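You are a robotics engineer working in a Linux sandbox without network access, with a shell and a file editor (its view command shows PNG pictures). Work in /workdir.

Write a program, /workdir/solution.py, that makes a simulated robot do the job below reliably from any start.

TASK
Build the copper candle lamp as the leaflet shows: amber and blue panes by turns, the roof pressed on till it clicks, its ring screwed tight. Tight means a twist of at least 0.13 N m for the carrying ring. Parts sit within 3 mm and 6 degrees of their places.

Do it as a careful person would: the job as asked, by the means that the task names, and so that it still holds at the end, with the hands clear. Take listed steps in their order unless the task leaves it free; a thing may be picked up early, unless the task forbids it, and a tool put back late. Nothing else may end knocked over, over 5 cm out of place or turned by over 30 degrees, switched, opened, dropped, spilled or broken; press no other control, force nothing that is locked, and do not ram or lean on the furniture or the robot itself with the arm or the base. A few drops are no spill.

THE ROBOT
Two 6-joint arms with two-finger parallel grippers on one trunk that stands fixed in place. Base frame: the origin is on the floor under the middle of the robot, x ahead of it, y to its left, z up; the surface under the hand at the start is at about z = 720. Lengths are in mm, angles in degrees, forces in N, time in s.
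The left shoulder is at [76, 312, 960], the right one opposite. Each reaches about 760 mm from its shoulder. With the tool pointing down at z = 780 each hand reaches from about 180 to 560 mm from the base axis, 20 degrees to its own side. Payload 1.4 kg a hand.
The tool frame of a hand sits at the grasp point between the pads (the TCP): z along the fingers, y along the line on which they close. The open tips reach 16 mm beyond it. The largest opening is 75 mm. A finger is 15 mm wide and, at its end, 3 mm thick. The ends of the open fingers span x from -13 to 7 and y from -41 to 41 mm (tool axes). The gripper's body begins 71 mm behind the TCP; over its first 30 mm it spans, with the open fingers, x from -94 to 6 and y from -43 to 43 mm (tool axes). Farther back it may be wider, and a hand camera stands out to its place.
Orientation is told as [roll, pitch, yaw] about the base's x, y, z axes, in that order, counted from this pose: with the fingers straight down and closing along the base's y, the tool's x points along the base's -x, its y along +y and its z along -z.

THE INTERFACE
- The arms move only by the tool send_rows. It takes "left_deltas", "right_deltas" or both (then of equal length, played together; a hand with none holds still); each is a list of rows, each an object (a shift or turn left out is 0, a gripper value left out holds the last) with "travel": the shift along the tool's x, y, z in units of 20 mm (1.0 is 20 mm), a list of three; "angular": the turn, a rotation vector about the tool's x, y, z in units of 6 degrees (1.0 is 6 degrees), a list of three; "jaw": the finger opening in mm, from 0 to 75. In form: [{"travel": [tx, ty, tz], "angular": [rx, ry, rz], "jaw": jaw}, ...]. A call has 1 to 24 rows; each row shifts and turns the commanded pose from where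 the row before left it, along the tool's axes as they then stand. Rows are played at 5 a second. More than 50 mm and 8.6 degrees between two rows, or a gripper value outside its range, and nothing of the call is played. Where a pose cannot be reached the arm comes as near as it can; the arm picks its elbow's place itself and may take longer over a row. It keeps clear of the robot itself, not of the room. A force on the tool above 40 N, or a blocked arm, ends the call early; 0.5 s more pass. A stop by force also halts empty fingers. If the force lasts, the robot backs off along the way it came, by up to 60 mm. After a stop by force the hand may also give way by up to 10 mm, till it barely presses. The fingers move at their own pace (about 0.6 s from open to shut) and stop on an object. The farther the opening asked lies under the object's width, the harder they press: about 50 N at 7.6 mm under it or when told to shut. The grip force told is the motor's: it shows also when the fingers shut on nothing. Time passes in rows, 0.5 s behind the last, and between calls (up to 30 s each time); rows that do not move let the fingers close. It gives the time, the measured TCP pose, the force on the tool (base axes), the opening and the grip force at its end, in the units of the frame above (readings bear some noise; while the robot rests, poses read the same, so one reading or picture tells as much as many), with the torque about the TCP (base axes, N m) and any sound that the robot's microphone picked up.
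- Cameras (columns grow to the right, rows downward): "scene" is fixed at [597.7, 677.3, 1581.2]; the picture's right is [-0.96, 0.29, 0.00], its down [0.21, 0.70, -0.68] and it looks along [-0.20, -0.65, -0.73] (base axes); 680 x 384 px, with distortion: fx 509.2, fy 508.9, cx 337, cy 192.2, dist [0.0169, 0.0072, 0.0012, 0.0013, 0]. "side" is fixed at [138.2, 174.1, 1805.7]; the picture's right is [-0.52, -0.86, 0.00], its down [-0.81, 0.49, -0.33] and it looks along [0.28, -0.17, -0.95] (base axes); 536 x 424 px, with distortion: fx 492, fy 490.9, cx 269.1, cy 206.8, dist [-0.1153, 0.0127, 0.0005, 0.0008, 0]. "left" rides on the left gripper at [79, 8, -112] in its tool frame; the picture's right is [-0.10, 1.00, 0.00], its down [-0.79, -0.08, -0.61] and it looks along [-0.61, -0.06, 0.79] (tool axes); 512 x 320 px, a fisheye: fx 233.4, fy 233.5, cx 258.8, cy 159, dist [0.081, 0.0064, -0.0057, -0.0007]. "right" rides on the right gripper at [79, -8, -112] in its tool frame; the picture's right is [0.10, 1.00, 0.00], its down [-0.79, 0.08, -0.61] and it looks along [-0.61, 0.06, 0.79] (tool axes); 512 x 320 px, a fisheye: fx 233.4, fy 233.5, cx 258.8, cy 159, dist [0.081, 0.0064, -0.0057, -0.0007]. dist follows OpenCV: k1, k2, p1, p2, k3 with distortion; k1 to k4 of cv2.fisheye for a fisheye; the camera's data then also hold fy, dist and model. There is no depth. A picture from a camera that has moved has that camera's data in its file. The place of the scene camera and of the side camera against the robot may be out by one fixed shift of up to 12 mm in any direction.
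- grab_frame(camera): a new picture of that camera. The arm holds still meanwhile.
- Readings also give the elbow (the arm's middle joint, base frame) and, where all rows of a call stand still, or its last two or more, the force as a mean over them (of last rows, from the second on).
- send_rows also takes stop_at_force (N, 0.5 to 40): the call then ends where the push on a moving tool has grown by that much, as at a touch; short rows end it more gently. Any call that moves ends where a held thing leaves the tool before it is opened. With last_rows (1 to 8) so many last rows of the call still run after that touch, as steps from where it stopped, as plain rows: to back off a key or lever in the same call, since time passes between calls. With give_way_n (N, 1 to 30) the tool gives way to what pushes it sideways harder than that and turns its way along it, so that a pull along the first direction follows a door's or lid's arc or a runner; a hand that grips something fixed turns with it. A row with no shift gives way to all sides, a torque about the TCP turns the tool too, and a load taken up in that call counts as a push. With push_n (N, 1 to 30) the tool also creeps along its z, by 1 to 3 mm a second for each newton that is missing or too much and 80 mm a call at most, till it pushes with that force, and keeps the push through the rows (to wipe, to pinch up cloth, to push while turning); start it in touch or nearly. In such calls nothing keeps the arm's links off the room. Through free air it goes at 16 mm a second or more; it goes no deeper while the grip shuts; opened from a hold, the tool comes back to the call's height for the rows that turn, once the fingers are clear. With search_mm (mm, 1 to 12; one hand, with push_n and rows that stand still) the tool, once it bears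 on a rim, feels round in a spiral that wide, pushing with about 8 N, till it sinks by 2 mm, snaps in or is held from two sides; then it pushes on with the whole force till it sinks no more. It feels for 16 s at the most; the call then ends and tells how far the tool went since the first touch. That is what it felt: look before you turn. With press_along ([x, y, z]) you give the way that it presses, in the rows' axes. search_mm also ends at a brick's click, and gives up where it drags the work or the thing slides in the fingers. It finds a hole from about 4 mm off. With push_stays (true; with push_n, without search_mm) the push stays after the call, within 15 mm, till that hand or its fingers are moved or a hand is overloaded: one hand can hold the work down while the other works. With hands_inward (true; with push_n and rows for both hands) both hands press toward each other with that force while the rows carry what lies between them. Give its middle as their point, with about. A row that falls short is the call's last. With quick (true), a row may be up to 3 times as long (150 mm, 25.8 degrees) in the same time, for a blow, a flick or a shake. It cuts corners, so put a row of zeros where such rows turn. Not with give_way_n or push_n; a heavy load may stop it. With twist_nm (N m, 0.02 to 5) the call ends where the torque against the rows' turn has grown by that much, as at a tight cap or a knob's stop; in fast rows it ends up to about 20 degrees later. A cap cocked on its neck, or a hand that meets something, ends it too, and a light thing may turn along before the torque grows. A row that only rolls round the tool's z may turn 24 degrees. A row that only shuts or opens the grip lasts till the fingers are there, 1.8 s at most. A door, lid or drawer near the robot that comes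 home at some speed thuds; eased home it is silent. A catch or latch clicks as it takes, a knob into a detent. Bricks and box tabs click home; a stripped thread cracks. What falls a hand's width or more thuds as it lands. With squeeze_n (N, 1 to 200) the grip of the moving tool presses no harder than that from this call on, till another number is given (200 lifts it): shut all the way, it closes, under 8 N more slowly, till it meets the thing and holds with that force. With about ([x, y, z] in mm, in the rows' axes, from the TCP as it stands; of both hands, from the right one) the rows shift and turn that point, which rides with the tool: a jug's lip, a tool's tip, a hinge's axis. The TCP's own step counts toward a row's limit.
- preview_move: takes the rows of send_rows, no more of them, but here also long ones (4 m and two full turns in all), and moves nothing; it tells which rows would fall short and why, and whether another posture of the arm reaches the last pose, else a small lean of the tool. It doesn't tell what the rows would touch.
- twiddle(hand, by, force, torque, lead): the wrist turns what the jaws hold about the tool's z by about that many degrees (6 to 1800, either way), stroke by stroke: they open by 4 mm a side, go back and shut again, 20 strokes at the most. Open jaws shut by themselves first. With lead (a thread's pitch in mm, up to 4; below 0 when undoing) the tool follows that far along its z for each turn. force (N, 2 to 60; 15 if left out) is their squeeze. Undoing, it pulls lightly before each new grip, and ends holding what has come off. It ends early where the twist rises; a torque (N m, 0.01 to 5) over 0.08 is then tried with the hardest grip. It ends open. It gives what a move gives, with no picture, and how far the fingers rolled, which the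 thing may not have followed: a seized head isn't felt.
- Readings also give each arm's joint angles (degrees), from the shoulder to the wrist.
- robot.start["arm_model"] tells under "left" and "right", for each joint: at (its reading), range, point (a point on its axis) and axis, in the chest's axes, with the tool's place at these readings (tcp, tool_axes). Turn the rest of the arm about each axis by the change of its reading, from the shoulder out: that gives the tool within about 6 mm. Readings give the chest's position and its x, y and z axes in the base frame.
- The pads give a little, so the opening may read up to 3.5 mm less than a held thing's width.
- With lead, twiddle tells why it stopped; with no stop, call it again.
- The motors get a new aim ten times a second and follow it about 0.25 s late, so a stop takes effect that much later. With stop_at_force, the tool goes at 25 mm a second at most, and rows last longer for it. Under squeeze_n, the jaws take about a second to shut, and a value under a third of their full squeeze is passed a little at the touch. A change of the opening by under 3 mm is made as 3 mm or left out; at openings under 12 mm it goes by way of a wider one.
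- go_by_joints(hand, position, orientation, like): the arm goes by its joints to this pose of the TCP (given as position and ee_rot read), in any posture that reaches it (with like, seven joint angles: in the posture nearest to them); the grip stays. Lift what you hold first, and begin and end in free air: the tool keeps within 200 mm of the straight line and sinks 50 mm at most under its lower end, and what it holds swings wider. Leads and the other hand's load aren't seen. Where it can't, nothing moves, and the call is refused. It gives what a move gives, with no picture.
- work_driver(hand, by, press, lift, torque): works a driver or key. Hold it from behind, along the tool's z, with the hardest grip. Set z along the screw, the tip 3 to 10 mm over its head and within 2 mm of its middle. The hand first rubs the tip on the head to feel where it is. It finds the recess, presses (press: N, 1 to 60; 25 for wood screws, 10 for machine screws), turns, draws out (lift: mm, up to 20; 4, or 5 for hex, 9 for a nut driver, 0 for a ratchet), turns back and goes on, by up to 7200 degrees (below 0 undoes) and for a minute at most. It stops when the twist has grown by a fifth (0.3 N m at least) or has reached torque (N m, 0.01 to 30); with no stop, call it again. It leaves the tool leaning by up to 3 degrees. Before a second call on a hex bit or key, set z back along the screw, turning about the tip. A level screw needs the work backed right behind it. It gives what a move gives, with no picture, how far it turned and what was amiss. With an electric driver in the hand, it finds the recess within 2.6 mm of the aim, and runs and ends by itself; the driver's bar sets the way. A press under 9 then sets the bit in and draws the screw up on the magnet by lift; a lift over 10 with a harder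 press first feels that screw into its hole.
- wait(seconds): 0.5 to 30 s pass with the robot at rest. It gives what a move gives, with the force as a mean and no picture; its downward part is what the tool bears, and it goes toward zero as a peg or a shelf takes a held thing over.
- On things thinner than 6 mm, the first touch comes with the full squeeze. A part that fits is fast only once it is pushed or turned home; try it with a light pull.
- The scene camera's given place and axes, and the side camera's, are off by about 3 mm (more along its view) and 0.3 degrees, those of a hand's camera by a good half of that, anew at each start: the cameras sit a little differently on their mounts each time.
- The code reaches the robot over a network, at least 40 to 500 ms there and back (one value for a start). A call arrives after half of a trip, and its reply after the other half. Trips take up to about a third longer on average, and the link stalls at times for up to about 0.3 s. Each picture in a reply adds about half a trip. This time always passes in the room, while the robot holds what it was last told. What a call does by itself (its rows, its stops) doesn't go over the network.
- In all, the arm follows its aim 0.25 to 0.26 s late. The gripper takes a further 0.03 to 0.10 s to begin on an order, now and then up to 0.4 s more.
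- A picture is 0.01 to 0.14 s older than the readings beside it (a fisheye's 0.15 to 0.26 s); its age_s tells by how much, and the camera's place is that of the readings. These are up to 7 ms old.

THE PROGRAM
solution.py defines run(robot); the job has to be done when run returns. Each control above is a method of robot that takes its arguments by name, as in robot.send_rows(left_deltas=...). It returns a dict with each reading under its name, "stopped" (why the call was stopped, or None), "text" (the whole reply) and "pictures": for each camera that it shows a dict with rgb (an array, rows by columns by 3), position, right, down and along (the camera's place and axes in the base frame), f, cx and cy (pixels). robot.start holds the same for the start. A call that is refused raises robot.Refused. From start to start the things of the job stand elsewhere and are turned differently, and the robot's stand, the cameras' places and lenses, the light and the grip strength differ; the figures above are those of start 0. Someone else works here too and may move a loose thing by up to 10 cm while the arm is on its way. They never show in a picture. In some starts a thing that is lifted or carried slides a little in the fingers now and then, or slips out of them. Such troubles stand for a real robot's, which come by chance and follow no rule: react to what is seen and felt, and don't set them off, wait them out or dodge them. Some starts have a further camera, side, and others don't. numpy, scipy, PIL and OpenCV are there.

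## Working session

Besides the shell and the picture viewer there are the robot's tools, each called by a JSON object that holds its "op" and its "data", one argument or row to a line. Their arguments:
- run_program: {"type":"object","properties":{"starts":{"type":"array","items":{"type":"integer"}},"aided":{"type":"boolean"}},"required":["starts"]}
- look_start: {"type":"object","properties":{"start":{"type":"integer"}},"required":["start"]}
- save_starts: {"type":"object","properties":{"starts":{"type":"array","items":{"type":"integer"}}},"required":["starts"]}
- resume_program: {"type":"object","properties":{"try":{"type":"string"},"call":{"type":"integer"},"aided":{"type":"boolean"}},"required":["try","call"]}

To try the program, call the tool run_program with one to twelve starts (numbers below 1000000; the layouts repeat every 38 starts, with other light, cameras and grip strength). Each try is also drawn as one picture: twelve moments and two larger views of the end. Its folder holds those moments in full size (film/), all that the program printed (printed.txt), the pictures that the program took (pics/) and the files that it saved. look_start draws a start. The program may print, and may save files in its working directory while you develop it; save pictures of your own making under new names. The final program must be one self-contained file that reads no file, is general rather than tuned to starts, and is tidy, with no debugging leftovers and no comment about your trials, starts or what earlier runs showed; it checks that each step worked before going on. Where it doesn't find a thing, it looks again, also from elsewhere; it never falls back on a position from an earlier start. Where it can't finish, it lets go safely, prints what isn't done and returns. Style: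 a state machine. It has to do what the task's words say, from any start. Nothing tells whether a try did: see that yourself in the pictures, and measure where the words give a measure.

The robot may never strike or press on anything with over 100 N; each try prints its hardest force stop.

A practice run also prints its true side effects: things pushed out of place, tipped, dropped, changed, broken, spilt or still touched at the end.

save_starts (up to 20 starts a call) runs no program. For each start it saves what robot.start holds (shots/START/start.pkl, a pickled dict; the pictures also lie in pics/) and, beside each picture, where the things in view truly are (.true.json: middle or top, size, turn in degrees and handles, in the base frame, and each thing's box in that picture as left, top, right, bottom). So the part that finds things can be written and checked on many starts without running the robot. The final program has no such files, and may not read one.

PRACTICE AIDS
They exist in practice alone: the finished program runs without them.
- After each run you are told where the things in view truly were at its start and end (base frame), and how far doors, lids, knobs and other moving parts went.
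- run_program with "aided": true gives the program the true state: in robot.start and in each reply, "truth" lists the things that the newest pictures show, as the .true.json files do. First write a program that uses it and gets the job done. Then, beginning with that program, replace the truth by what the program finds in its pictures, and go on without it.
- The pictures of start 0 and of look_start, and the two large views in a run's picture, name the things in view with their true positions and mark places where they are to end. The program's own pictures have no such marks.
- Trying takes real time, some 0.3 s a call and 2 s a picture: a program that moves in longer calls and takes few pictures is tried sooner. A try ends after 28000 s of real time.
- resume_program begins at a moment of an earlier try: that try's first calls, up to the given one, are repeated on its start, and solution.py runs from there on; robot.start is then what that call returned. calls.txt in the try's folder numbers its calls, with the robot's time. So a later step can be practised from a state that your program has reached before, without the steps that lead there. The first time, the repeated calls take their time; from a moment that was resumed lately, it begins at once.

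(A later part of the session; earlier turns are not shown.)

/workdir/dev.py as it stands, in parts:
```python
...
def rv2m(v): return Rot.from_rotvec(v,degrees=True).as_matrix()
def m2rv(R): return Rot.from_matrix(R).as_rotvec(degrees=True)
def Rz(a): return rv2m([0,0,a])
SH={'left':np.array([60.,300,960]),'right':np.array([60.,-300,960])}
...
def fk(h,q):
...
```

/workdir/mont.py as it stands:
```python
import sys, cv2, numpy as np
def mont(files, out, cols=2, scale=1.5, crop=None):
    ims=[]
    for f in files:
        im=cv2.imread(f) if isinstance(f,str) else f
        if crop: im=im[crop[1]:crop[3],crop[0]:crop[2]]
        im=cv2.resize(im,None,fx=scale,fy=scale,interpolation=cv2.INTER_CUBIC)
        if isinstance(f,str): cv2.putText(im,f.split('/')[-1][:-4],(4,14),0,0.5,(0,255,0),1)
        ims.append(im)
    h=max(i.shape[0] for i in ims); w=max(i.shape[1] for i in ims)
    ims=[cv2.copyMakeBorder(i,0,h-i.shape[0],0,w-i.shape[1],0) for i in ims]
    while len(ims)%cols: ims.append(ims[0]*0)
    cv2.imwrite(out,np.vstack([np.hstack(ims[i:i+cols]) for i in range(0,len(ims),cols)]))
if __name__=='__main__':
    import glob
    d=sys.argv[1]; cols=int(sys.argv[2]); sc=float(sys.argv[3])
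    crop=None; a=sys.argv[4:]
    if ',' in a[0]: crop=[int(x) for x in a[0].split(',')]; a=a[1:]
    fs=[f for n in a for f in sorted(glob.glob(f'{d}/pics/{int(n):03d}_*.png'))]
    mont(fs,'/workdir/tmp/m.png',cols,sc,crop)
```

```bash
cd /workdir
cat > t5.py <<'EOF'
from vis import *
from scipy.optimize import least_squares
D=pickle.load(open('tmp/cal.pkl','rb'))
def feats(q):
    hd,a2,q4,q5,side,roll=np.radians(q); af=a2+q4-np.radians(13.76); psi=a2+q4+q5
    return np.sin(a2),np.sin(af),np.sin(psi),np.sin(side)
for mode in ('off','off+cam','off+cam+sag','off+cam+gain','off+cam+base'):
  print(mode)
  for k,d in D.items():
    cp=np.mean([x['cp'] for x in d],0); cR=Rot.from_matrix([x['cR'] for x in d]).mean().as_matrix()
    def res(v,full=False):
        out=[]
        for x in d:
            q=x['q']+v[:6]
            if 'sag' in mode:
                a,b,c,e=feats(x['q']); q=q+[0,v[15]*a+v[16]*b,v[17]*b,v[18]*c,v[19]*e,0]
            if 'gain' in mode: q=q+v[15:21]*(x['q']-[0,40,80,60,0,0])/57.
            p,R=fk(k[1],q)
            if 'base' in mode: Q=rv2m(v[15:18]); p=SH[k[1]]+Q@(p-SH[k[1]])+v[18:21]; R=Q@R
            Rc=R@cR@rv2m(v[6:9]*('cam' in mode)); pc=p+R@(cp+v[9:12]*('cam' in mode))
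            Ro=Rz(v[12])@x['Ro']; to=x['to']+[v[13],v[14],0]
            c=np.array([0,0,70.]); out.append(np.r_[m2rv(Rc@x['R']@Ro.T),Rc@(x['R']@c+x['t'])+pc-to-c])
        out=np.array(out)
        if full: return out
        return np.r_[(out/[.2,.2,.2,.7,.7,.7]).ravel(),v/np.r_[[4]*6,[.25]*3,[1.5]*3,.3,.3,.3,[2]*6]]
    r=least_squares(res,np.zeros(21),loss='soft_l1'); o=res(r.x,True)
    print(' ',k,'rms',1.48*np.median(abs(o),0),'off',r.x[:6].round(1),r.x[6:12].round(1) if 'cam' in mode else '',r.x[15:].round(1) if mode.count('+')>1 else '')
EOF
python3 t5.py
```

```text
off
  (0, 'right') rms [0.26 0.26 0.14 1.3  1.52 1.14] off [ 0.4  0.2 -0.1  0.2 -0.8 -0.7]  
  (0, 'left') rms [0.3  0.46 0.14 1.64 2.44 1.32] off [ 1.1  1.7 -1.7  3.7  0.5 -3.3]  
  (10, 'right') rms [0.33 0.3  0.14 1.09 1.51 0.75] off [-0.5  0.6 -0.5  2.  -0.6  2.5]  
  (10, 'left') rms [0.33 0.26 0.21 1.02 1.22 0.95] off [ 0.1  0.3 -0.4 -2.3  0.2 -2.3]  
  (25, 'right') rms [0.33 0.26 0.23 1.28 1.03 0.93] off [-0.2 -0.6  0.9 -1.   0.6  2.5]  
  (25, 'left') rms [0.18 0.17 0.19 0.88 0.71 1.32] off [-0.  -0.6  1.1 -3.1  0.2 -2.7]  
off+cam
  (0, 'right') rms [0.31 0.21 0.13 0.64 1.08 0.83] off [ 0.2  0.4  0.2 -0.3 -0.8 -0.6] [ 0.1 -0.  -0.1 -0.2  2.2 -2.8] 
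  (0, 'left') rms [0.33 0.24 0.21 1.57 1.76 1.15] off [ 1.   1.5 -0.7  2.7  0.3 -3.2] [ 0.3  0.3  0.1 -2.6  1.7 -3.7] 
  (10, 'right') rms [0.24 0.25 0.1  0.67 0.64 0.76] off [-0.4  0.8 -0.1  1.3 -0.7  2.5] [ 0.3  0.1  0.2 -0.6 -0.5 -3.6] 
  (10, 'left') rms [0.33 0.17 0.19 0.75 0.65 0.77] off [ 0.   0.5  0.  -2.9  0.2 -2.4] [ 0.2  0.1  0.  -1.5 -0.2 -3.2] 
  (25, 'right') rms [0.33 0.23 0.27 0.86 0.68 0.7 ] off [-0.4 -0.1  1.1 -1.6  0.6  2.4] [ 0.1  0.  -0.  -0.8  0.9 -4.6] 
  (25, 'left') rms [0.16 0.17 0.18 0.77 0.94 1.36] off [-0.1 -0.5  1.5 -3.5  0.2 -2.7] [-0.   0.   0.  -0.1 -0.1 -2. ] 
off+cam+sag
  (0, 'right') rms [0.34 0.29 0.13 0.92 0.9  0.95] off [ 0.2 -0.6 -0.7 -0.  -0.8 -0.5] [ 0.1 -0.  -0.1  0.   2.1 -0.7] [ 0.1  0.9  0.6  1.1 -0.2  0. ]
  (0, 'left') rms [0.33 0.2  0.21 1.07 1.11 1.21] off [ 1.1  1.8 -1.6  3.1  0.2 -3. ] [ 0.2  0.4  0.1 -2.2  1.5 -2.2] [-0.4  0.5 -0.1  1.2  0.1  0. ]
  (10, 'right') rms [0.16 0.22 0.09 0.53 1.06 0.58] off [-0.6  1.4 -1.   2.  -0.6  2.4] [ 0.3  0.   0.1 -0.4 -0.3 -0.9] [-0.3 -0.1 -0.4  1.2 -0.3  0. ]
  (10, 'left') rms [0.21 0.29 0.16 0.92 0.86 0.73] off [-0.5 -1.6  0.4 -3.   0.3 -2.6] [ 0.3  0.1  0.  -1.6 -0.1  0.6] [ 1.2 -0.1  1.2  1.  -1.3  0. ]
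  (25, 'right') rms [0.35 0.14 0.23 0.83 0.72 0.29] off [-0.2 -1.2  1.2 -1.3  0.6  2.5] [ 0.   0.1  0.  -0.4  0.8 -0.2] [ 0.7 -0.2  0.2  1.1 -1.1  0. ]
  (25, 'left') rms [0.26 0.31 0.14 0.87 0.9  0.6 ] off [-0.5 -1.2  2.  -3.7  0.2 -2.9] [ 0.  -0.  -0.   0.  -0.2  1.4] [ 1.5 -1.6  1.   1.  -1.2  0. ]
off+cam+gain
  (0, 'right') rms [0.31 0.25 0.12 0.65 0.81 0.89] off [ 0.3  0.2 -0.2  0.3 -0.8 -0.5] [ 0.  -0.  -0.1  0.1  2.1 -0.4] [-0.  -0.1 -0.4 -0.9 -0.3 -0.1]
  (0, 'left') rms [0.32 0.22 0.24 1.32 1.16 1.25] off [ 0.3  2.3 -1.6  2.9  0.3 -3.2] [ 0.2  0.4  0.1 -1.8  1.5 -5.2] [-1.1 -0.5 -0.  -0.2 -0.2 -0. ]
  (10, 'right') rms [0.2  0.21 0.09 0.41 0.88 0.55] off [ 0.   1.3 -1.3  2.  -0.7  2.3] [ 0.2  0.1  0.1 -0.3 -0.3 -2.7] [-0.9 -0.6 -0.3 -0.8 -0.6  0.1]
  (10, 'left') rms [0.32 0.21 0.18 0.62 1.03 0.91] off [ 0.  -2.2  3.4 -3.5  0.2 -2.6] [ 0.3  0.1  0.  -1.5 -0.1  0. ] [ 1.2  0.4 -1.2 -1.4 -0.6  0.1]
  (25, 'right') rms [0.36 0.17 0.23 0.56 0.69 0.46] off [-0.4 -1.2  1.7 -1.4  0.6  2.5] [ 0.1  0.1  0.  -0.6  0.9 -0.9] [ 0.2 -0.5 -1.  -1.2 -0.9 -0. ]
  (25, 'left') rms [0.23 0.24 0.13 0.75 0.64 0.84] off [-0.4 -2.4  3.6 -3.8  0.2 -2.9] [ 0.  -0.  -0.  -0.1 -0.3  1. ] [ 0.3  0.  -1.3 -1.6 -1.1  0. ]
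off+cam+base
  (0, 'right') rms [0.22 0.28 0.15 0.61 1.1  0.63] off [ 0.1  0.2  0.4 -0.3 -0.3 -0.3] [ 0.   0.1 -0.   0.   1.7 -2.4] [-0.6 -0.4  0.   0.7  0.6  0.1]
  (0, 'left') rms [0.23 0.23 0.24 1.29 1.22 0.6 ] off [ 0.5  0.4  0.2  3.1 -0.6 -3.5] [ 0.2  0.3  0.  -2.   2.  -3.9] [ 0.8 -0.6  0.1  9.3  0.1 -4.8]
  (10, 'right') rms [0.23 0.2  0.1  0.5  0.84 0.67] off [-0.4 -0.1  0.4  1.4 -0.4  2.5] [ 0.2  0.1  0.1 -0.4 -0.4 -3.8] [-0.5  0.1 -0.1  4.8  1.8 -1.2]
  (10, 'left') rms [0.28 0.17 0.22 0.66 0.48 0.4 ] off [-0.3  0.2 -0.3 -2.8 -0.2 -2.6] [ 0.3  0.   0.  -1.8 -0.1 -2.8] [  0.7  -0.1  -0.1 -11.6   5.7   0.2]
  (25, 'right') rms [0.35 0.22 0.23 0.56 0.91 0.54] off [-0.1 -0.4  0.4 -1.2  0.9  2.6] [ 0.1  0.1  0.  -1.1  0.9 -3.7] [-0.6 -0.  -0.  -2.1 -3.5 -0.7]
  (25, 'left') rms [0.15 0.14 0.16 0.89 0.66 0.43] off [ 0.  -0.4  0.9 -3.3 -0.3 -2.7] [-0.  -0.  -0.1 -0.4  0.3 -1.5] [ 0.6 -0.2  0.  -9.6  1.3 -0.1]
```

```bash
cd /workdir
python3 -c "
from mont import *
d='runs/003_start0/pics/'
def c(f,x0,y0,x1,y1,s,g=.8): 
    im=cv2.resize(cv2.imread(d+f)[y0:y1,x0:x1],None,fx=s,fy=s,interpolation=cv2.INTER_CUBIC)
    return (255*(im/255.)**g).astype(np.uint8)
mont([c('038_right.png',185,45,330,245,2.6),c('043_right.png',325,70,511,230,2.8),c('048_right.png',180,35,280,135,5)],'tmp/m.png',3,1)
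"
```

```text
(no output)
```

View /workdir/tmp/m.png

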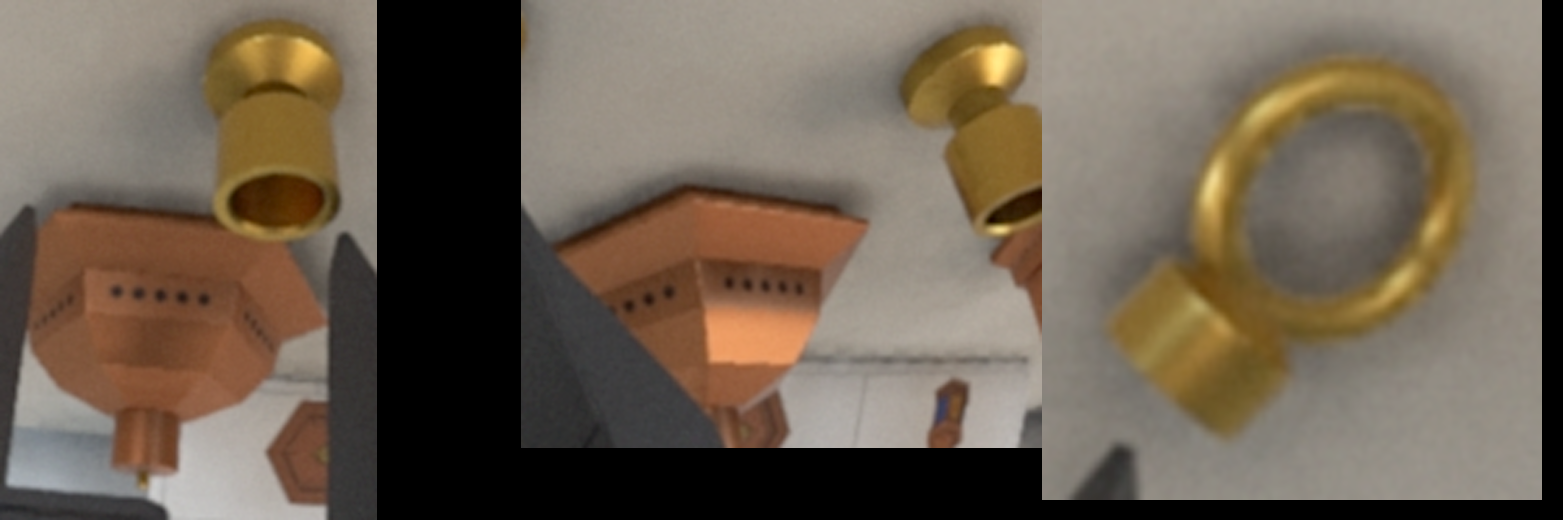

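```bash
cd /workdir; ls; cat dev.py
```

```text
__pycache__
dev.py
mont.py
pics
runs
shots
solution.py
start0
t1.py
t2.py
t3.py
t4.py
t5.py
tmp
vis.py
import pickle, numpy as np, cv2
from scipy.spatial.transform import Rotation as Rot
np.set_printoptions(precision=2,suppress=True,linewidth=160)
R0=np.diag([-1.,1,-1])
def rot(e): return Rot.from_euler('xyz',e,degrees=True).as_matrix()@R0
def eul(R): return Rot.from_matrix(R@R0).as_euler('xyz',degrees=True)
def rv2m(v): return Rot.from_rotvec(v,degrees=True).as_matrix()
def m2rv(R): return Rot.from_matrix(R).as_rotvec(degrees=True)
def Rz(a): return rv2m([0,0,a])
SH={'left':np.array([60.,300,960]),'right':np.array([60.,-300,960])}
LO=np.array([-148,-88,2,-88,-88,-118.]); HI=np.array([148,118,175,88,88,118.])
def ik(h,p,R):
    W=np.asarray(p)+R@[-44,0,-166.3]-SH[h]
    hd=np.arctan2(W[1],W[0]); rad=np.array([np.cos(hd),np.sin(hd),0]); tan=np.array([-rad[1],rad[0],0])
    z=R[:,2]; psi=np.arctan2(z@rad,z[2])%(2*np.pi); side=np.arcsin(np.clip(z@tan,-1,1))
    r=np.hypot(W[0],W[1])-20-74*np.sin(psi); u=W[2]-74*np.cos(psi); D=np.hypot(r,u)
    c=(264**2+D*D-252.25**2)/(2*264*D)
    if abs(c)>1: return None
    a2=np.arctan2(r,u)-np.arccos(c); af=np.arctan2(r-264*np.sin(a2),u-264*np.cos(a2))
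    q4=af-a2+np.radians(13.76)
    xr=np.cos(psi)*rad-np.sin(psi)*np.array([0,0,1.])
    roll=np.arctan2(np.cross(xr,R[:,0])@z,xr@R[:,0])
    return np.degrees([hd,a2,q4,psi-a2-q4,side,roll])
def fk(h,q):
    hd,a2,q4,q5,side,roll=np.radians(q)
    rad=np.array([np.cos(hd),np.sin(hd),0]); tan=np.array([-rad[1],rad[0],0]); up=np.array([0,0,1.])
    d=lambda a: np.sin(a)*rad+np.cos(a)*up
    psi=a2+q4+q5
    W=SH[h]+20*rad+264*d(a2)+252.25*d(a2+q4-np.radians(13.76))+74*d(psi)
    z=np.cos(side)*d(psi)+np.sin(side)*tan; xr=np.cos(psi)*rad-np.sin(psi)*up
    x=np.cos(roll)*xr+np.sin(roll)*np.cross(z,xr)
    R=np.c_[x,np.cross(z,x),z]
    return W-R@[-44,0,-166.3],R
def margin(h,p,R):
    q=ik(h,p,R)
    return -99 if q is None else min((q-LO).min(),(HI-q).min())
class Cam:
    def __init__(s,pic):
        s.pos=np.array(pic['position'],float)
        u,_,vt=np.linalg.svd(np.c_[pic['right'],pic['down'],pic['along']]); s.R=u@vt
        s.f=np.array([pic['f'],pic['fy']]); s.c=np.array([pic['cx'],pic['cy']]); s.d=np.array(pic['dist']); s.fish=pic['model']=='fisheye'
        s.rgb=pic.get('rgb')
    def pix(s,X):
        X=np.asarray(X,float)
        if s.fish:
            r=np.hypot(X[...,0],X[...,1])+1e-9; t=np.arctan2(r,X[...,2]); t2=t*t; k=s.d
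            m=X[...,:2]*(t*(1+t2*(k[0]+t2*(k[1]+t2*(k[2]+t2*k[3]))))/r)[...,None]
        else:
            x=X[...,0]/X[...,2]; y=X[...,1]/X[...,2]; r2=x*x+y*y; k1,k2,p1,p2,k3=s.d
            g=1+r2*(k1+r2*(k2+r2*k3))
            m=np.stack([x*g+2*p1*x*y+p2*(r2+2*x*x),y*g+p1*(r2+2*y*y)+2*p2*x*y],-1)
        return m*s.f+s.c
    def proj(s,P): return s.pix((np.asarray(P,float)-s.pos)@s.R)
    def rayc(s,uv):
        m=(np.asarray(uv,float)-s.c)/s.f
        if s.fish:
            td=np.linalg.norm(m,axis=-1)+1e-9; t=td.copy(); k=s.d
            for _ in range(12):
                t2=t*t; t=td/(1+t2*(k[0]+t2*(k[1]+t2*(k[2]+t2*k[3]))))
            return np.concatenate([m*(np.sin(t)/td)[...,None],np.cos(t)[...,None]],-1)
        x=m.copy()
        for _ in range(12):
            X=np.concatenate([x,np.ones_like(x[...,:1])],-1); x=x+m-(s.pix(X)-s.c)/s.f
        X=np.concatenate([x,np.ones_like(x[...,:1])],-1); return X/np.linalg.norm(X,axis=-1,keepdims=True)
    def ray(s,uv): return s.rayc(uv)@s.R.T
    def onz(s,uv,z):
        d=s.ray(uv); return s.pos+d*((z-s.pos[2])/d[...,2])[...,None]
class Bot:
    def __init__(s,robot):
        s.r=robot; s.o=robot.start; s.log=[]; s.cmd={h:s.pose(h) for h in SH}
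    def pose(s,h): return np.array(s.o[h+'_position']),rot(s.o[h+'_ee_rot'])
    def rows(s,h,p,R,jaw=None,step=30,ang=7):
        p0,Ra=s.cmd[h]; p=np.array(p,float); rv=m2rv(Ra.T@R)
        n=int(max(1,np.ceil(np.linalg.norm(p-p0)/step),np.ceil(np.linalg.norm(rv)/ang)))
        rows=[];Rc=Ra
        for i in range(n):
            r={'travel':list(Rc.T@(p-p0)/n/20),'angular':list(rv/n/6)}
            if jaw is not None: r['jaw']=jaw
            rows.append(r); Rc=Rc@rv2m(rv/n)
        s.cmd[h]=(p,R); return rows
    def send(s,h,rows,**kw):
        for i in range(0,len(rows),24):
            s.o=s.r.send_rows(**{h+'_deltas':rows[i:i+24]},**kw)
            if s.o['stopped']: print('STOP',s.o['stopped']); break
        return s.o
    def move(s,h,p,R,jaw=None,step=30,ang=7,quiet=False,**kw):
        if np.ndim(R)==1: R=rot(R)
        m=margin(h,p,R)
        if m<0.5: print('UNREACHABLE',h,p,eul(R),ik(h,p,R)); return None
        s.send(h,s.rows(h,p,R,jaw,step,ang),**kw)
        pm,Rm=s.pose(h)
        if not quiet: print(h,np.array(p),eul(R).round(),'err',pm-p,m2rv(Rm@R.T),'F',s.o[h+'_force'],'t',s.o['clock'])
        if s.o['stopped'] or np.linalg.norm(pm-p)>12: s.cmd[h]=(pm,Rm)
        return s.o
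    def jaw(s,h,w,**kw): return s.send(h,[{'jaw':w}],**kw)
    def grab(s,c,tag=''):
        o=s.r.grab_frame(camera=c); pic=o['pictures'][c]
        s.log.append(dict(cam=c,tag=tag,pic=pic,state={k:v for k,v in s.o.items() if k not in('pictures','text','arm_model')},truth=o.get('truth')))
        return Cam(pic)
    def save(s): pickle.dump(s.log,open('log.pkl','wb'))
def truth(o,name): return [t for t in o['truth'] if t['name']==name]
def look_pose(h,target,dist,azim,elev,roll=0):
    """tool pose that puts the hand camera at dist from target, looking at it"""
    cy=8 if h=='left' else -8
    v=-np.array([np.cos(np.radians(elev))*np.cos(np.radians(azim)),np.cos(np.radians(elev))*np.sin(np.radians(azim)),np.sin(np.radians(elev))])
    R=Rz(azim+180)@rot([0,elev-roll-90+25,0])
    return np.asarray(target)-v*dist-R@[79,cy,-112],R
def jrows(b,h,p,R,jaw=None):
    qa=ik(h,*b.cmd[h]); qb=ik(h,p,R)
    if qa is None: qa=ik(h,*b.pose(h))
    for n in range(1,200):
        P=[fk(h,qa+(qb-qa)*i/n) for i in range(n+1)]
        if all(np.linalg.norm(a[0]-c[0])<35 and np.linalg.norm(m2rv(a[1].T@c[1]))<8 for a,c in zip(P,P[1:])): break
    return sum((b.rows(h,p_,R_,jaw,50,8.5) for p_,R_ in P[1:]),[]),P
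def goto(b,h,p,R,jaw=None):
    if np.ndim(R)==1: R=rot(R)
    if margin(h,p,R)<.5: print('UNREACHABLE',h,p,eul(R),ik(h,p,R)); return
    rows,_=jrows(b,h,p,R,jaw); b.send(h,rows); pm,Rm=b.pose(h)
    if b.o['stopped'] or np.linalg.norm(pm-p)>8: print('OFF',h,p,pm); b.cmd[h]=(pm,Rm)
def TR(yaw,lean,roll=0): return Rz(yaw)@rot([0,-lean,0])@rv2m([roll,0,0])
def cam_at(h,R,tgt,dist,d=(-.47,0,.88)):
    cy=8 if h=='left' else -8
    return np.asarray(tgt,float)-R@np.array(d)*dist-R@[79,cy,-112]
HP=np.array([[0,41,18],[0,-41,18],[-94,60,-50],[-94,-60,-50],[95,0,-100],[6,60,-55],[6,-60,-55]])
PARK={'left':([250,480,1000],[0,-20,40]),'right':([250,-480,1000],[0,-20,-40])}
```

```bash
cd /workdir; cat vis.py; cat solution.py; cat mont.py; cat t4.py; cat t5.py
```

```text
from dev import *
from scipy import ndimage as ndi
def hexa(a,z,n=6):
    t=np.radians(np.arange(n)*360/n); r=a/np.cos(np.pi/n)
    return np.c_[r*np.cos(t),r*np.sin(t),np.full(n,z)]
def disc(r,z,n=24):
    t=np.radians(np.arange(n)*360/n); return np.c_[r*np.cos(t),r*np.sin(t),np.full(n,z)]
def frame_model(ao=62,ai=52,e=22,z1=6,a2=64,z2=10,a3=62,z3=20,a0=68,H=120):
    P=[np.r_[hexa(a0,0),hexa(a0,z1),hexa(a2,z2)],np.r_[hexa(a3,1),hexa(a3,z3)]]
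    c=np.array([[ao,e],[ai,e]]); 
    sec=np.r_[c@Rz(-30)[:2,:2].T,(c*[1,-1])@Rz(30)[:2,:2].T,[[ao/np.cos(np.pi/6),0]]]
    post=np.r_[np.c_[sec,np.full(5,5.)],np.c_[sec,np.full(5,H)]]
    return P+[post@Rz(60*k).T for k in range(6)]
def balance(rgb):
    im=rgb.astype(np.float32); s=im[::4,::4].reshape(-1,3); mx=s.max(1); mn=s.min(1)
    sel=(mx>90)&(mx<245)&((mx-mn)<0.25*mx)
    w=np.median(s[sel],0) if sel.sum()>200 else np.full(3,150.)
    return im/w.astype(np.float32)
def ramp(x,a,b): return np.clip((x-a)/(b-a),0,1)
def hsv(im):
    h=cv2.cvtColor(np.ascontiguousarray(im,np.float32),cv2.COLOR_RGB2HSV); return h[...,0],h[...,1],h[...,2]
def copper(im):
    h,s,v=hsv(im); h=(h+180)%360-180
    return ramp(h,-8,2)*ramp(h,29,23)*ramp(s,.2,.4)*ramp(v,.05,.12)
def brass(im):
    h,s,v=hsv(im); return ramp(h,28,35)*ramp(h,62,54)*ramp(s,.25,.5)*ramp(v,.05,.12)
def blue(im):
    h,s,v=hsv(im); return ramp(h,200,215)*ramp(h,260,245)*ramp(s,.25,.4)*ramp(v,.3,.45)
def silhouette(pieces,R,t,step=2.5,f=233.,idx=False):
    """outline samples: object points, outward normal tips (camera frame)"""
    X=[p@R.T+t for p in pieces]; c=np.concatenate(X).mean(0); z=c/np.linalg.norm(c)
    x=np.cross([0,1,0],z); x/=np.linalg.norm(x); V=np.c_[x,np.cross(z,x),z]
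    X=[x@V for x in X]; U=[2*f*x[:,:2]/np.maximum(x[:,2:],5) for x in X]
    lo=np.maximum(np.concatenate(U).min(0),-1200)-8; hi=np.minimum(np.concatenate(U).max(0),1200)+8
    mask=np.zeros((int(hi[1]-lo[1])+1,int(hi[0]-lo[0])+1),np.uint8)
    A=[];B=[];Ua=[];Ub=[];I=[];J=[];n0=0
    for p,x,u in zip(pieces,X,U):
        i=cv2.convexHull(u.astype(np.float32),returnPoints=False)[:,0]; j=np.roll(i,-1)
        cv2.fillConvexPoly(mask,np.round((u[i]-lo)*16).astype(np.int32),1,shift=4)
        A.append(p[i]);B.append(p[j]);Ua.append(u[i]);Ub.append(u[j]);I.append(i+n0);J.append(j+n0);n0+=len(p)
    A,B,Ua,Ub=map(np.concatenate,(A,B,Ua,Ub))
    L=np.linalg.norm(Ub-Ua,axis=1); cum=np.r_[0,np.cumsum(L)]
    s=np.arange(step,cum[-1],2*step); k=np.searchsorted(cum,s)-1; w=((s-cum[k])/L[k])[:,None]
    P=A[k]*(1-w)+B[k]*w; x=(P@R.T+t)@V; u=2*f*x[:,:2]/np.maximum(x[:,2:],5)
    d=(Ub-Ua)[k]/L[k,None]; n=np.c_[d[:,1],-d[:,0]]
    ok=np.ones(len(P),bool)
    for o in (2,5):
        q=np.round(u+o*n-lo).astype(int); ins=(q>=0).all(1)&(q<mask.shape[::-1]).all(1)
        ok&=ins; ok[ins]&=mask[q[ins,1],q[ins,0]]==0
    if idx: return P[ok],((B-A)[k]/np.linalg.norm((B-A)[k],axis=1)[:,None])[ok],np.concatenate(I)[k][ok],np.concatenate(J)[k][ok],w[ok]
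    return P[ok],((B-A)[k]/np.linalg.norm((B-A)[k],axis=1)[:,None])[ok]
def sample(im,uv):
    return cv2.remap(im,uv[...,0].astype(np.float32),uv[...,1].astype(np.float32),cv2.INTER_LINEAR,borderMode=cv2.BORDER_REPLICATE)
def edges(cam,im,cls,P,T,R,t,reach):
    X=P@R.T+t; u=cam.pix(X); d=cam.pix(X+T@R.T*.3)-u; d/=np.linalg.norm(d,axis=1)[:,None]+1e-9
    n=np.c_[d[:,1],-d[:,0]]
    o=np.arange(-reach-2.5,reach+2.51,.5)
    g=u[:,None]+o[None,:,None]*n[:,None]
    pr=(sample(im,g)*2+sample(im,g+d[:,None])+sample(im,g-d[:,None]))/4
    c=cls(pr)
    K=5; inn=c[:,1:-2*K+1]; out=c[:,2*K:]
    dv=pr[:,2*K-2:-2]-pr[:,2:-2*K+2]
    gr=np.linalg.norm(pr[:,K+1:-K+1]-pr[:,K-1:-K-1],axis=2)
    dark=ramp(pr[:,2*K:].max(2),.62,.45)*ramp(hsv(pr[:,2*K:])[1],.35,.25)
    sc=gr*inn*(1-out)*(1-dark)*np.exp(-.5*(o[K:-K]/(reach*.9))**2)
    i=sc.argmax(1); r=np.arange(len(i)); best=sc[r,i]
    # climb to the gradient's peak
    for _ in range(3):
        i=np.clip(i,1,gr.shape[1]-2); i=i+np.argmax(np.c_[gr[r,i-1],gr[r,i],gr[r,i+1]],1)-1
    i=np.clip(i,1,gr.shape[1]-2); a,b,cc=gr[r,i-1],gr[r,i],gr[r,i+1]
    off=o[K:-K][i]+.5*np.clip(.5*(a-cc)/np.minimum(a-2*b+cc,-1e-6),-1,1)
    H,W=im.shape[:2]; inside=(u>3).all(1)&(u[:,0]<W-4)&(u[:,1]<H-4)
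    w=ramp(best,.015,.06)*inside
    return u+off[:,None]*n,n,w
def fit(cam,im,cls,pieces,R,t,reaches=(10,7,5,3,2,2),sig=(8,8,8,30,30,30)):
    R0_,t0=R,t; x=np.zeros(6); sig=np.array(sig,float)
    def pose(x): return rv2m(x[:3])@R0_,t0+x[3:]
    for reach in reaches:
        R,t=pose(x); P,T=silhouette(pieces,R,t); e,n,w=edges(cam,im,cls,P,T,R,t,reach)
        def res(x):
            R,t=pose(x); return ((cam.pix(P@R.T+t)-e)*n).sum(1)
        for it in range(4):
            r=res(x); J=np.stack([(res(x+d*1e-3)-r)/1e-3 for d in np.eye(6)],1)
            s=max(.4,reach*.5/(1+it)); ww=w/(1+(r/s)**2)**2/ (s*s)
            A=J.T@(J*ww[:,None])+np.diag(sig**-2); x=x-np.linalg.solve(A,J.T@(ww*r)+x/sig**2)
    r=res(x); R,t=pose(x)
    return dict(R=R,t=t,P=P,e=e,n=n,w=w,r=r,good=float(((abs(r)<1)*w).sum()/len(r)),rms=float(np.sqrt((w*np.minimum(r*r,1)).sum()/w.sum())))
def coarse(cam,cmap,pieces,R,t,reach=40):
    P,T=silhouette(pieces,R,t); X=P@R.T+t; u=cam.pix(X); d=cam.pix(X+T@R.T*.3)-u; d/=np.linalg.norm(d,axis=1)[:,None]+1e-9
    n=np.c_[d[:,1],-d[:,0]]; m=cv2.GaussianBlur(cmap,(0,0),1.5)
    sh=np.stack(np.meshgrid(np.arange(-reach,reach+1,2.),np.arange(-reach,reach+1,2.)),-1).reshape(-1,1,2)
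    sc=(sample(m,u-3*n+sh)-sample(m,u+3*n+sh)).mean(1); k=sc.argmax()
    c=u.mean(0); a=cam.rayc(c); b=cam.rayc(c+sh[k,0]); Q=Rot.from_rotvec(np.cross(a,b)).as_matrix()
    return Q@R,Q@t,sc[k]
def draw(cam,f,scale=3,pad=15):
    u=cam.pix(f['P']@f['R'].T+f['t']); H,W=cam.rgb.shape[:2]
    x0,y0=np.maximum(u.min(0)-pad,0).astype(int); x1,y1=np.minimum(u.max(0)+pad,[W,H]).astype(int)
    im=cv2.resize(cam.rgb[y0:y1,x0:x1,::-1],None,fx=scale,fy=scale,interpolation=cv2.INTER_CUBIC)
    for p,w,r in zip(u,f['w'],f['r']):
        q=((p-[x0,y0]+.5)*scale-.5).round().astype(int); cv2.circle(im,tuple(map(int,q)),1,(0,255,0) if w>.3 and abs(r)<1 else (255,0,255),-1)
    return im

def bundle(V,model,par,free,cls,reaches=(4,3,3,2,2,2,2),prior=.05,rsig=8):
    """V: list of [cam,im,R,t]; joint fit of shape parameters, an edge bias and poses"""
    par=dict(par); bias=0.; nf=len(free)
    for reach in reaches:
        N=nf+1+6*len(V); A=np.zeros((N,N)); g=np.zeros(N); m=model(**par); vert=np.concatenate(m)
        dv=[np.concatenate(model(**{**par,k:par[k]+1e-3}))-vert for k in free]; st=[]
        for vi,(cam,im,R,t) in enumerate(V):
            P,T,I,J,w_=silhouette(m,R,t,idx=True,step=1.5); e,n,w=edges(cam,im,cls,P,T,R,t,reach)
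            f=lambda P,R,t: ((cam.pix(P@R.T+t)-e)*n).sum(1)
            r=f(P,R,t); cols=[(f(P+d[I]*(1-w_)+d[J]*w_,R,t)-r)/1e-3 for d in dv]+[np.ones(len(r))]
            cols+=[(f(P,rv2m(d*1e-3)@R,t)-r)/1e-3 for d in np.eye(3)]+[(f(P,R,t+d*1e-3)-r)/1e-3 for d in np.eye(3)]
            Jm=np.stack(cols,1); r=r+bias; s=max(.45,reach*.25); ww=w/(1+(r/s)**2)**2
            ix=np.r_[np.arange(nf+1),nf+1+6*vi+np.arange(6)]
            A[np.ix_(ix,ix)]+=Jm.T@(Jm*ww[:,None]); g[ix]+=Jm.T@(ww*r); st.append(((w*(abs(r)<1)).mean(),np.sqrt((w*np.minimum(r*r,1)).sum()/w.sum())))
        A[np.arange(N),np.arange(N)]+=prior; x=-np.linalg.solve(A,g)
        for k,d in zip(free,x): par[k]+=float(np.clip(d*1.3,-2,2))
        bias+=x[nf]
        for vi,v in enumerate(V): d=x[nf+1+6*vi:][:6]*1.3; v[2]=rv2m(d[:3])@v[2]; v[3]=v[3]+d[3:]
    print({k:round(v,1) for k,v in par.items()},'bias %.2f'%bias,'good/rms',np.mean(st,0)); print('sd',dict(zip(free,(.4*np.sqrt(np.diag(np.linalg.inv(A))[:nf])).round(2).tolist())))
    return par
import sys; sys.path.insert(0,'/workdir')
from dev import *
def run(robot):
    b=Bot(robot); rng=np.random.default_rng(1)
    C=np.array(truth(robot.start,'copper frame')[0]['centre'])
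    for h,o in (('right','left'),('left','right')):
        goto(b,o,*PARK[o])
        n=0
        while n<22:
            R=TR(rng.uniform(-150,150),rng.uniform(-10,50),rng.uniform(-20,20))
            p=cam_at(h,R,C,rng.uniform(210,330),d=(-.45+rng.uniform(-.08,.08),rng.uniform(-.35,.35),.88))
            if margin(h,p,R)<2: continue
            keep=dict(b.cmd); rows,P=jrows(b,h,p,R); b.cmd=keep
            X=np.concatenate([p_+HP@R_.T for p_,R_ in P[1:]])
            if X[:,2].min()<875 or X[:,0].max()>600 or X[:,0].min()<150 or len(rows)>22: continue
            goto(b,h,p,R); b.grab(h,'frame'); n+=1
            t=[t for t in b.log[-1]['truth'] if t['name']=='copper frame']
            if t: C=np.array(t[0]['centre'])
    b.save()
import sys, cv2, numpy as np
def mont(files, out, cols=2, scale=1.5, crop=None):
    ims=[]
    for f in files:
        im=cv2.imread(f) if isinstance(f,str) else f
        if crop: im=im[crop[1]:crop[3],crop[0]:crop[2]]
        im=cv2.resize(im,None,fx=scale,fy=scale,interpolation=cv2.INTER_CUBIC)
        if isinstance(f,str): cv2.putText(im,f.split('/')[-1][:-4],(4,14),0,0.5,(0,255,0),1)
        ims.append(im)
    h=max(i.shape[0] for i in ims); w=max(i.shape[1] for i in ims)
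    ims=[cv2.copyMakeBorder(i,0,h-i.shape[0],0,w-i.shape[1],0) for i in ims]
    while len(ims)%cols: ims.append(ims[0]*0)
    cv2.imwrite(out,np.vstack([np.hstack(ims[i:i+cols]) for i in range(0,len(ims),cols)]))
if __name__=='__main__':
    import glob
    d=sys.argv[1]; cols=int(sys.argv[2]); sc=float(sys.argv[3])
    crop=None; a=sys.argv[4:]
    if ',' in a[0]: crop=[int(x) for x in a[0].split(',')]; a=a[1:]
    fs=[f for n in a for f in sorted(glob.glob(f'{d}/pics/{int(n):03d}_*.png'))]
    mont(fs,'/workdir/tmp/m.png',cols,sc,crop)
from vis import *
from scipy.optimize import least_squares
import sys
par=dict(ao=57.6,ai=49.5,e=22.6,z1=3.8,a2=58.5,z2=16,a3=55.7,z3=32,a0=68,H=119.5); M=frame_model(**par)
D={}
for s in (0,10,25):
  L=pickle.load(open(f'runs/006_start{s}/log.pkl','rb'))
  for l in L:
    h=l['cam']; tr=[t for t in l['truth'] if t['name']=='copper frame'][0]
    cam=Cam(l['pic']); im=balance(cam.rgb); Ro=Rz(tr['yaw']); to=np.r_[tr['centre'][:2],720.]
    R,t,sc=coarse(cam,copper(im),M,cam.R.T@Ro,cam.R.T@(to-cam.pos))
    f=fit(cam,im,copper,M,R,t,sig=(3,3,3,8,8,8)); f=fit(cam,im,copper,M,f['R'],f['t'],reaches=(3,2,2))
    p=np.array(l['state'][h+'_position']); Rt=rot(l['state'][h+'_ee_rot'])
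    if f['good']>.55: D.setdefault((s,h),[]).append(dict(q=ik(h,p,Rt),p=p,Rt=Rt,cR=Rt.T@cam.R,cp=Rt.T@(cam.pos-p),R=f['R'],t=f['t'],Ro=Ro,to=to,good=f['good']))
pickle.dump(D,open('tmp/cal.pkl','wb'))
for k,d in D.items():
    print(k,len(d),'cam in tool sd',np.std([x['cp'] for x in d],0),np.mean([x['cp'] for x in d],0),np.std([m2rv(x['cR']@d[0]['cR'].T) for x in d],0))
    E=[]
    for x in d:
        Rc=x['Ro']@x['R'].T; pc=x['to']-Rc@x['t']; Rt=Rc@x['cR'].T; p=pc-Rt@x['cp']
        E.append(np.r_[m2rv(Rt@x['Rt'].T),p-x['p'],ik(k[1],p,Rt)-x['q']] if ik(k[1],p,Rt) is not None else np.full(12,np.nan))
    print(' mean',np.nanmean(E,0)); print(' sd  ',np.nanstd(E,0))
from vis import *
from scipy.optimize import least_squares
D=pickle.load(open('tmp/cal.pkl','rb'))
def feats(q):
    hd,a2,q4,q5,side,roll=np.radians(q); af=a2+q4-np.radians(13.76); psi=a2+q4+q5
    return np.sin(a2),np.sin(af),np.sin(psi),np.sin(side)
for mode in ('off','off+cam','off+cam+sag','off+cam+gain','off+cam+base'):
  print(mode)
  for k,d in D.items():
    cp=np.mean([x['cp'] for x in d],0); cR=Rot.from_matrix([x['cR'] for x in d]).mean().as_matrix()
    def res(v,full=False):
        out=[]
        for x in d:
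            q=x['q']+v[:6]
            if 'sag' in mode:
                a,b,c,e=feats(x['q']); q=q+[0,v[15]*a+v[16]*b,v[17]*b,v[18]*c,v[19]*e,0]
            if 'gain' in mode: q=q+v[15:21]*(x['q']-[0,40,80,60,0,0])/57.
            p,R=fk(k[1],q)
            if 'base' in mode: Q=rv2m(v[15:18]); p=SH[k[1]]+Q@(p-SH[k[1]])+v[18:21]; R=Q@R
            Rc=R@cR@rv2m(v[6:9]*('cam' in mode)); pc=p+R@(cp+v[9:12]*('cam' in mode))
            Ro=Rz(v[12])@x['Ro']; to=x['to']+[v[13],v[14],0]
            c=np.array([0,0,70.]); out.append(np.r_[m2rv(Rc@x['R']@Ro.T),Rc@(x['R']@c+x['t'])+pc-to-c])
        out=np.array(out)
        if full: return out
        return np.r_[(out/[.2,.2,.2,.7,.7,.7]).ravel(),v/np.r_[[4]*6,[.25]*3,[1.5]*3,.3,.3,.3,[2]*6]]
    r=least_squares(res,np.zeros(21),loss='soft_l1'); o=res(r.x,True)
    print(' ',k,'rms',1.48*np.median(abs(o),0),'off',r.x[:6].round(1),r.x[6:12].round(1) if 'cam' in mode else '',r.x[15:].round(1) if mode.count('+')>1 else '')
```

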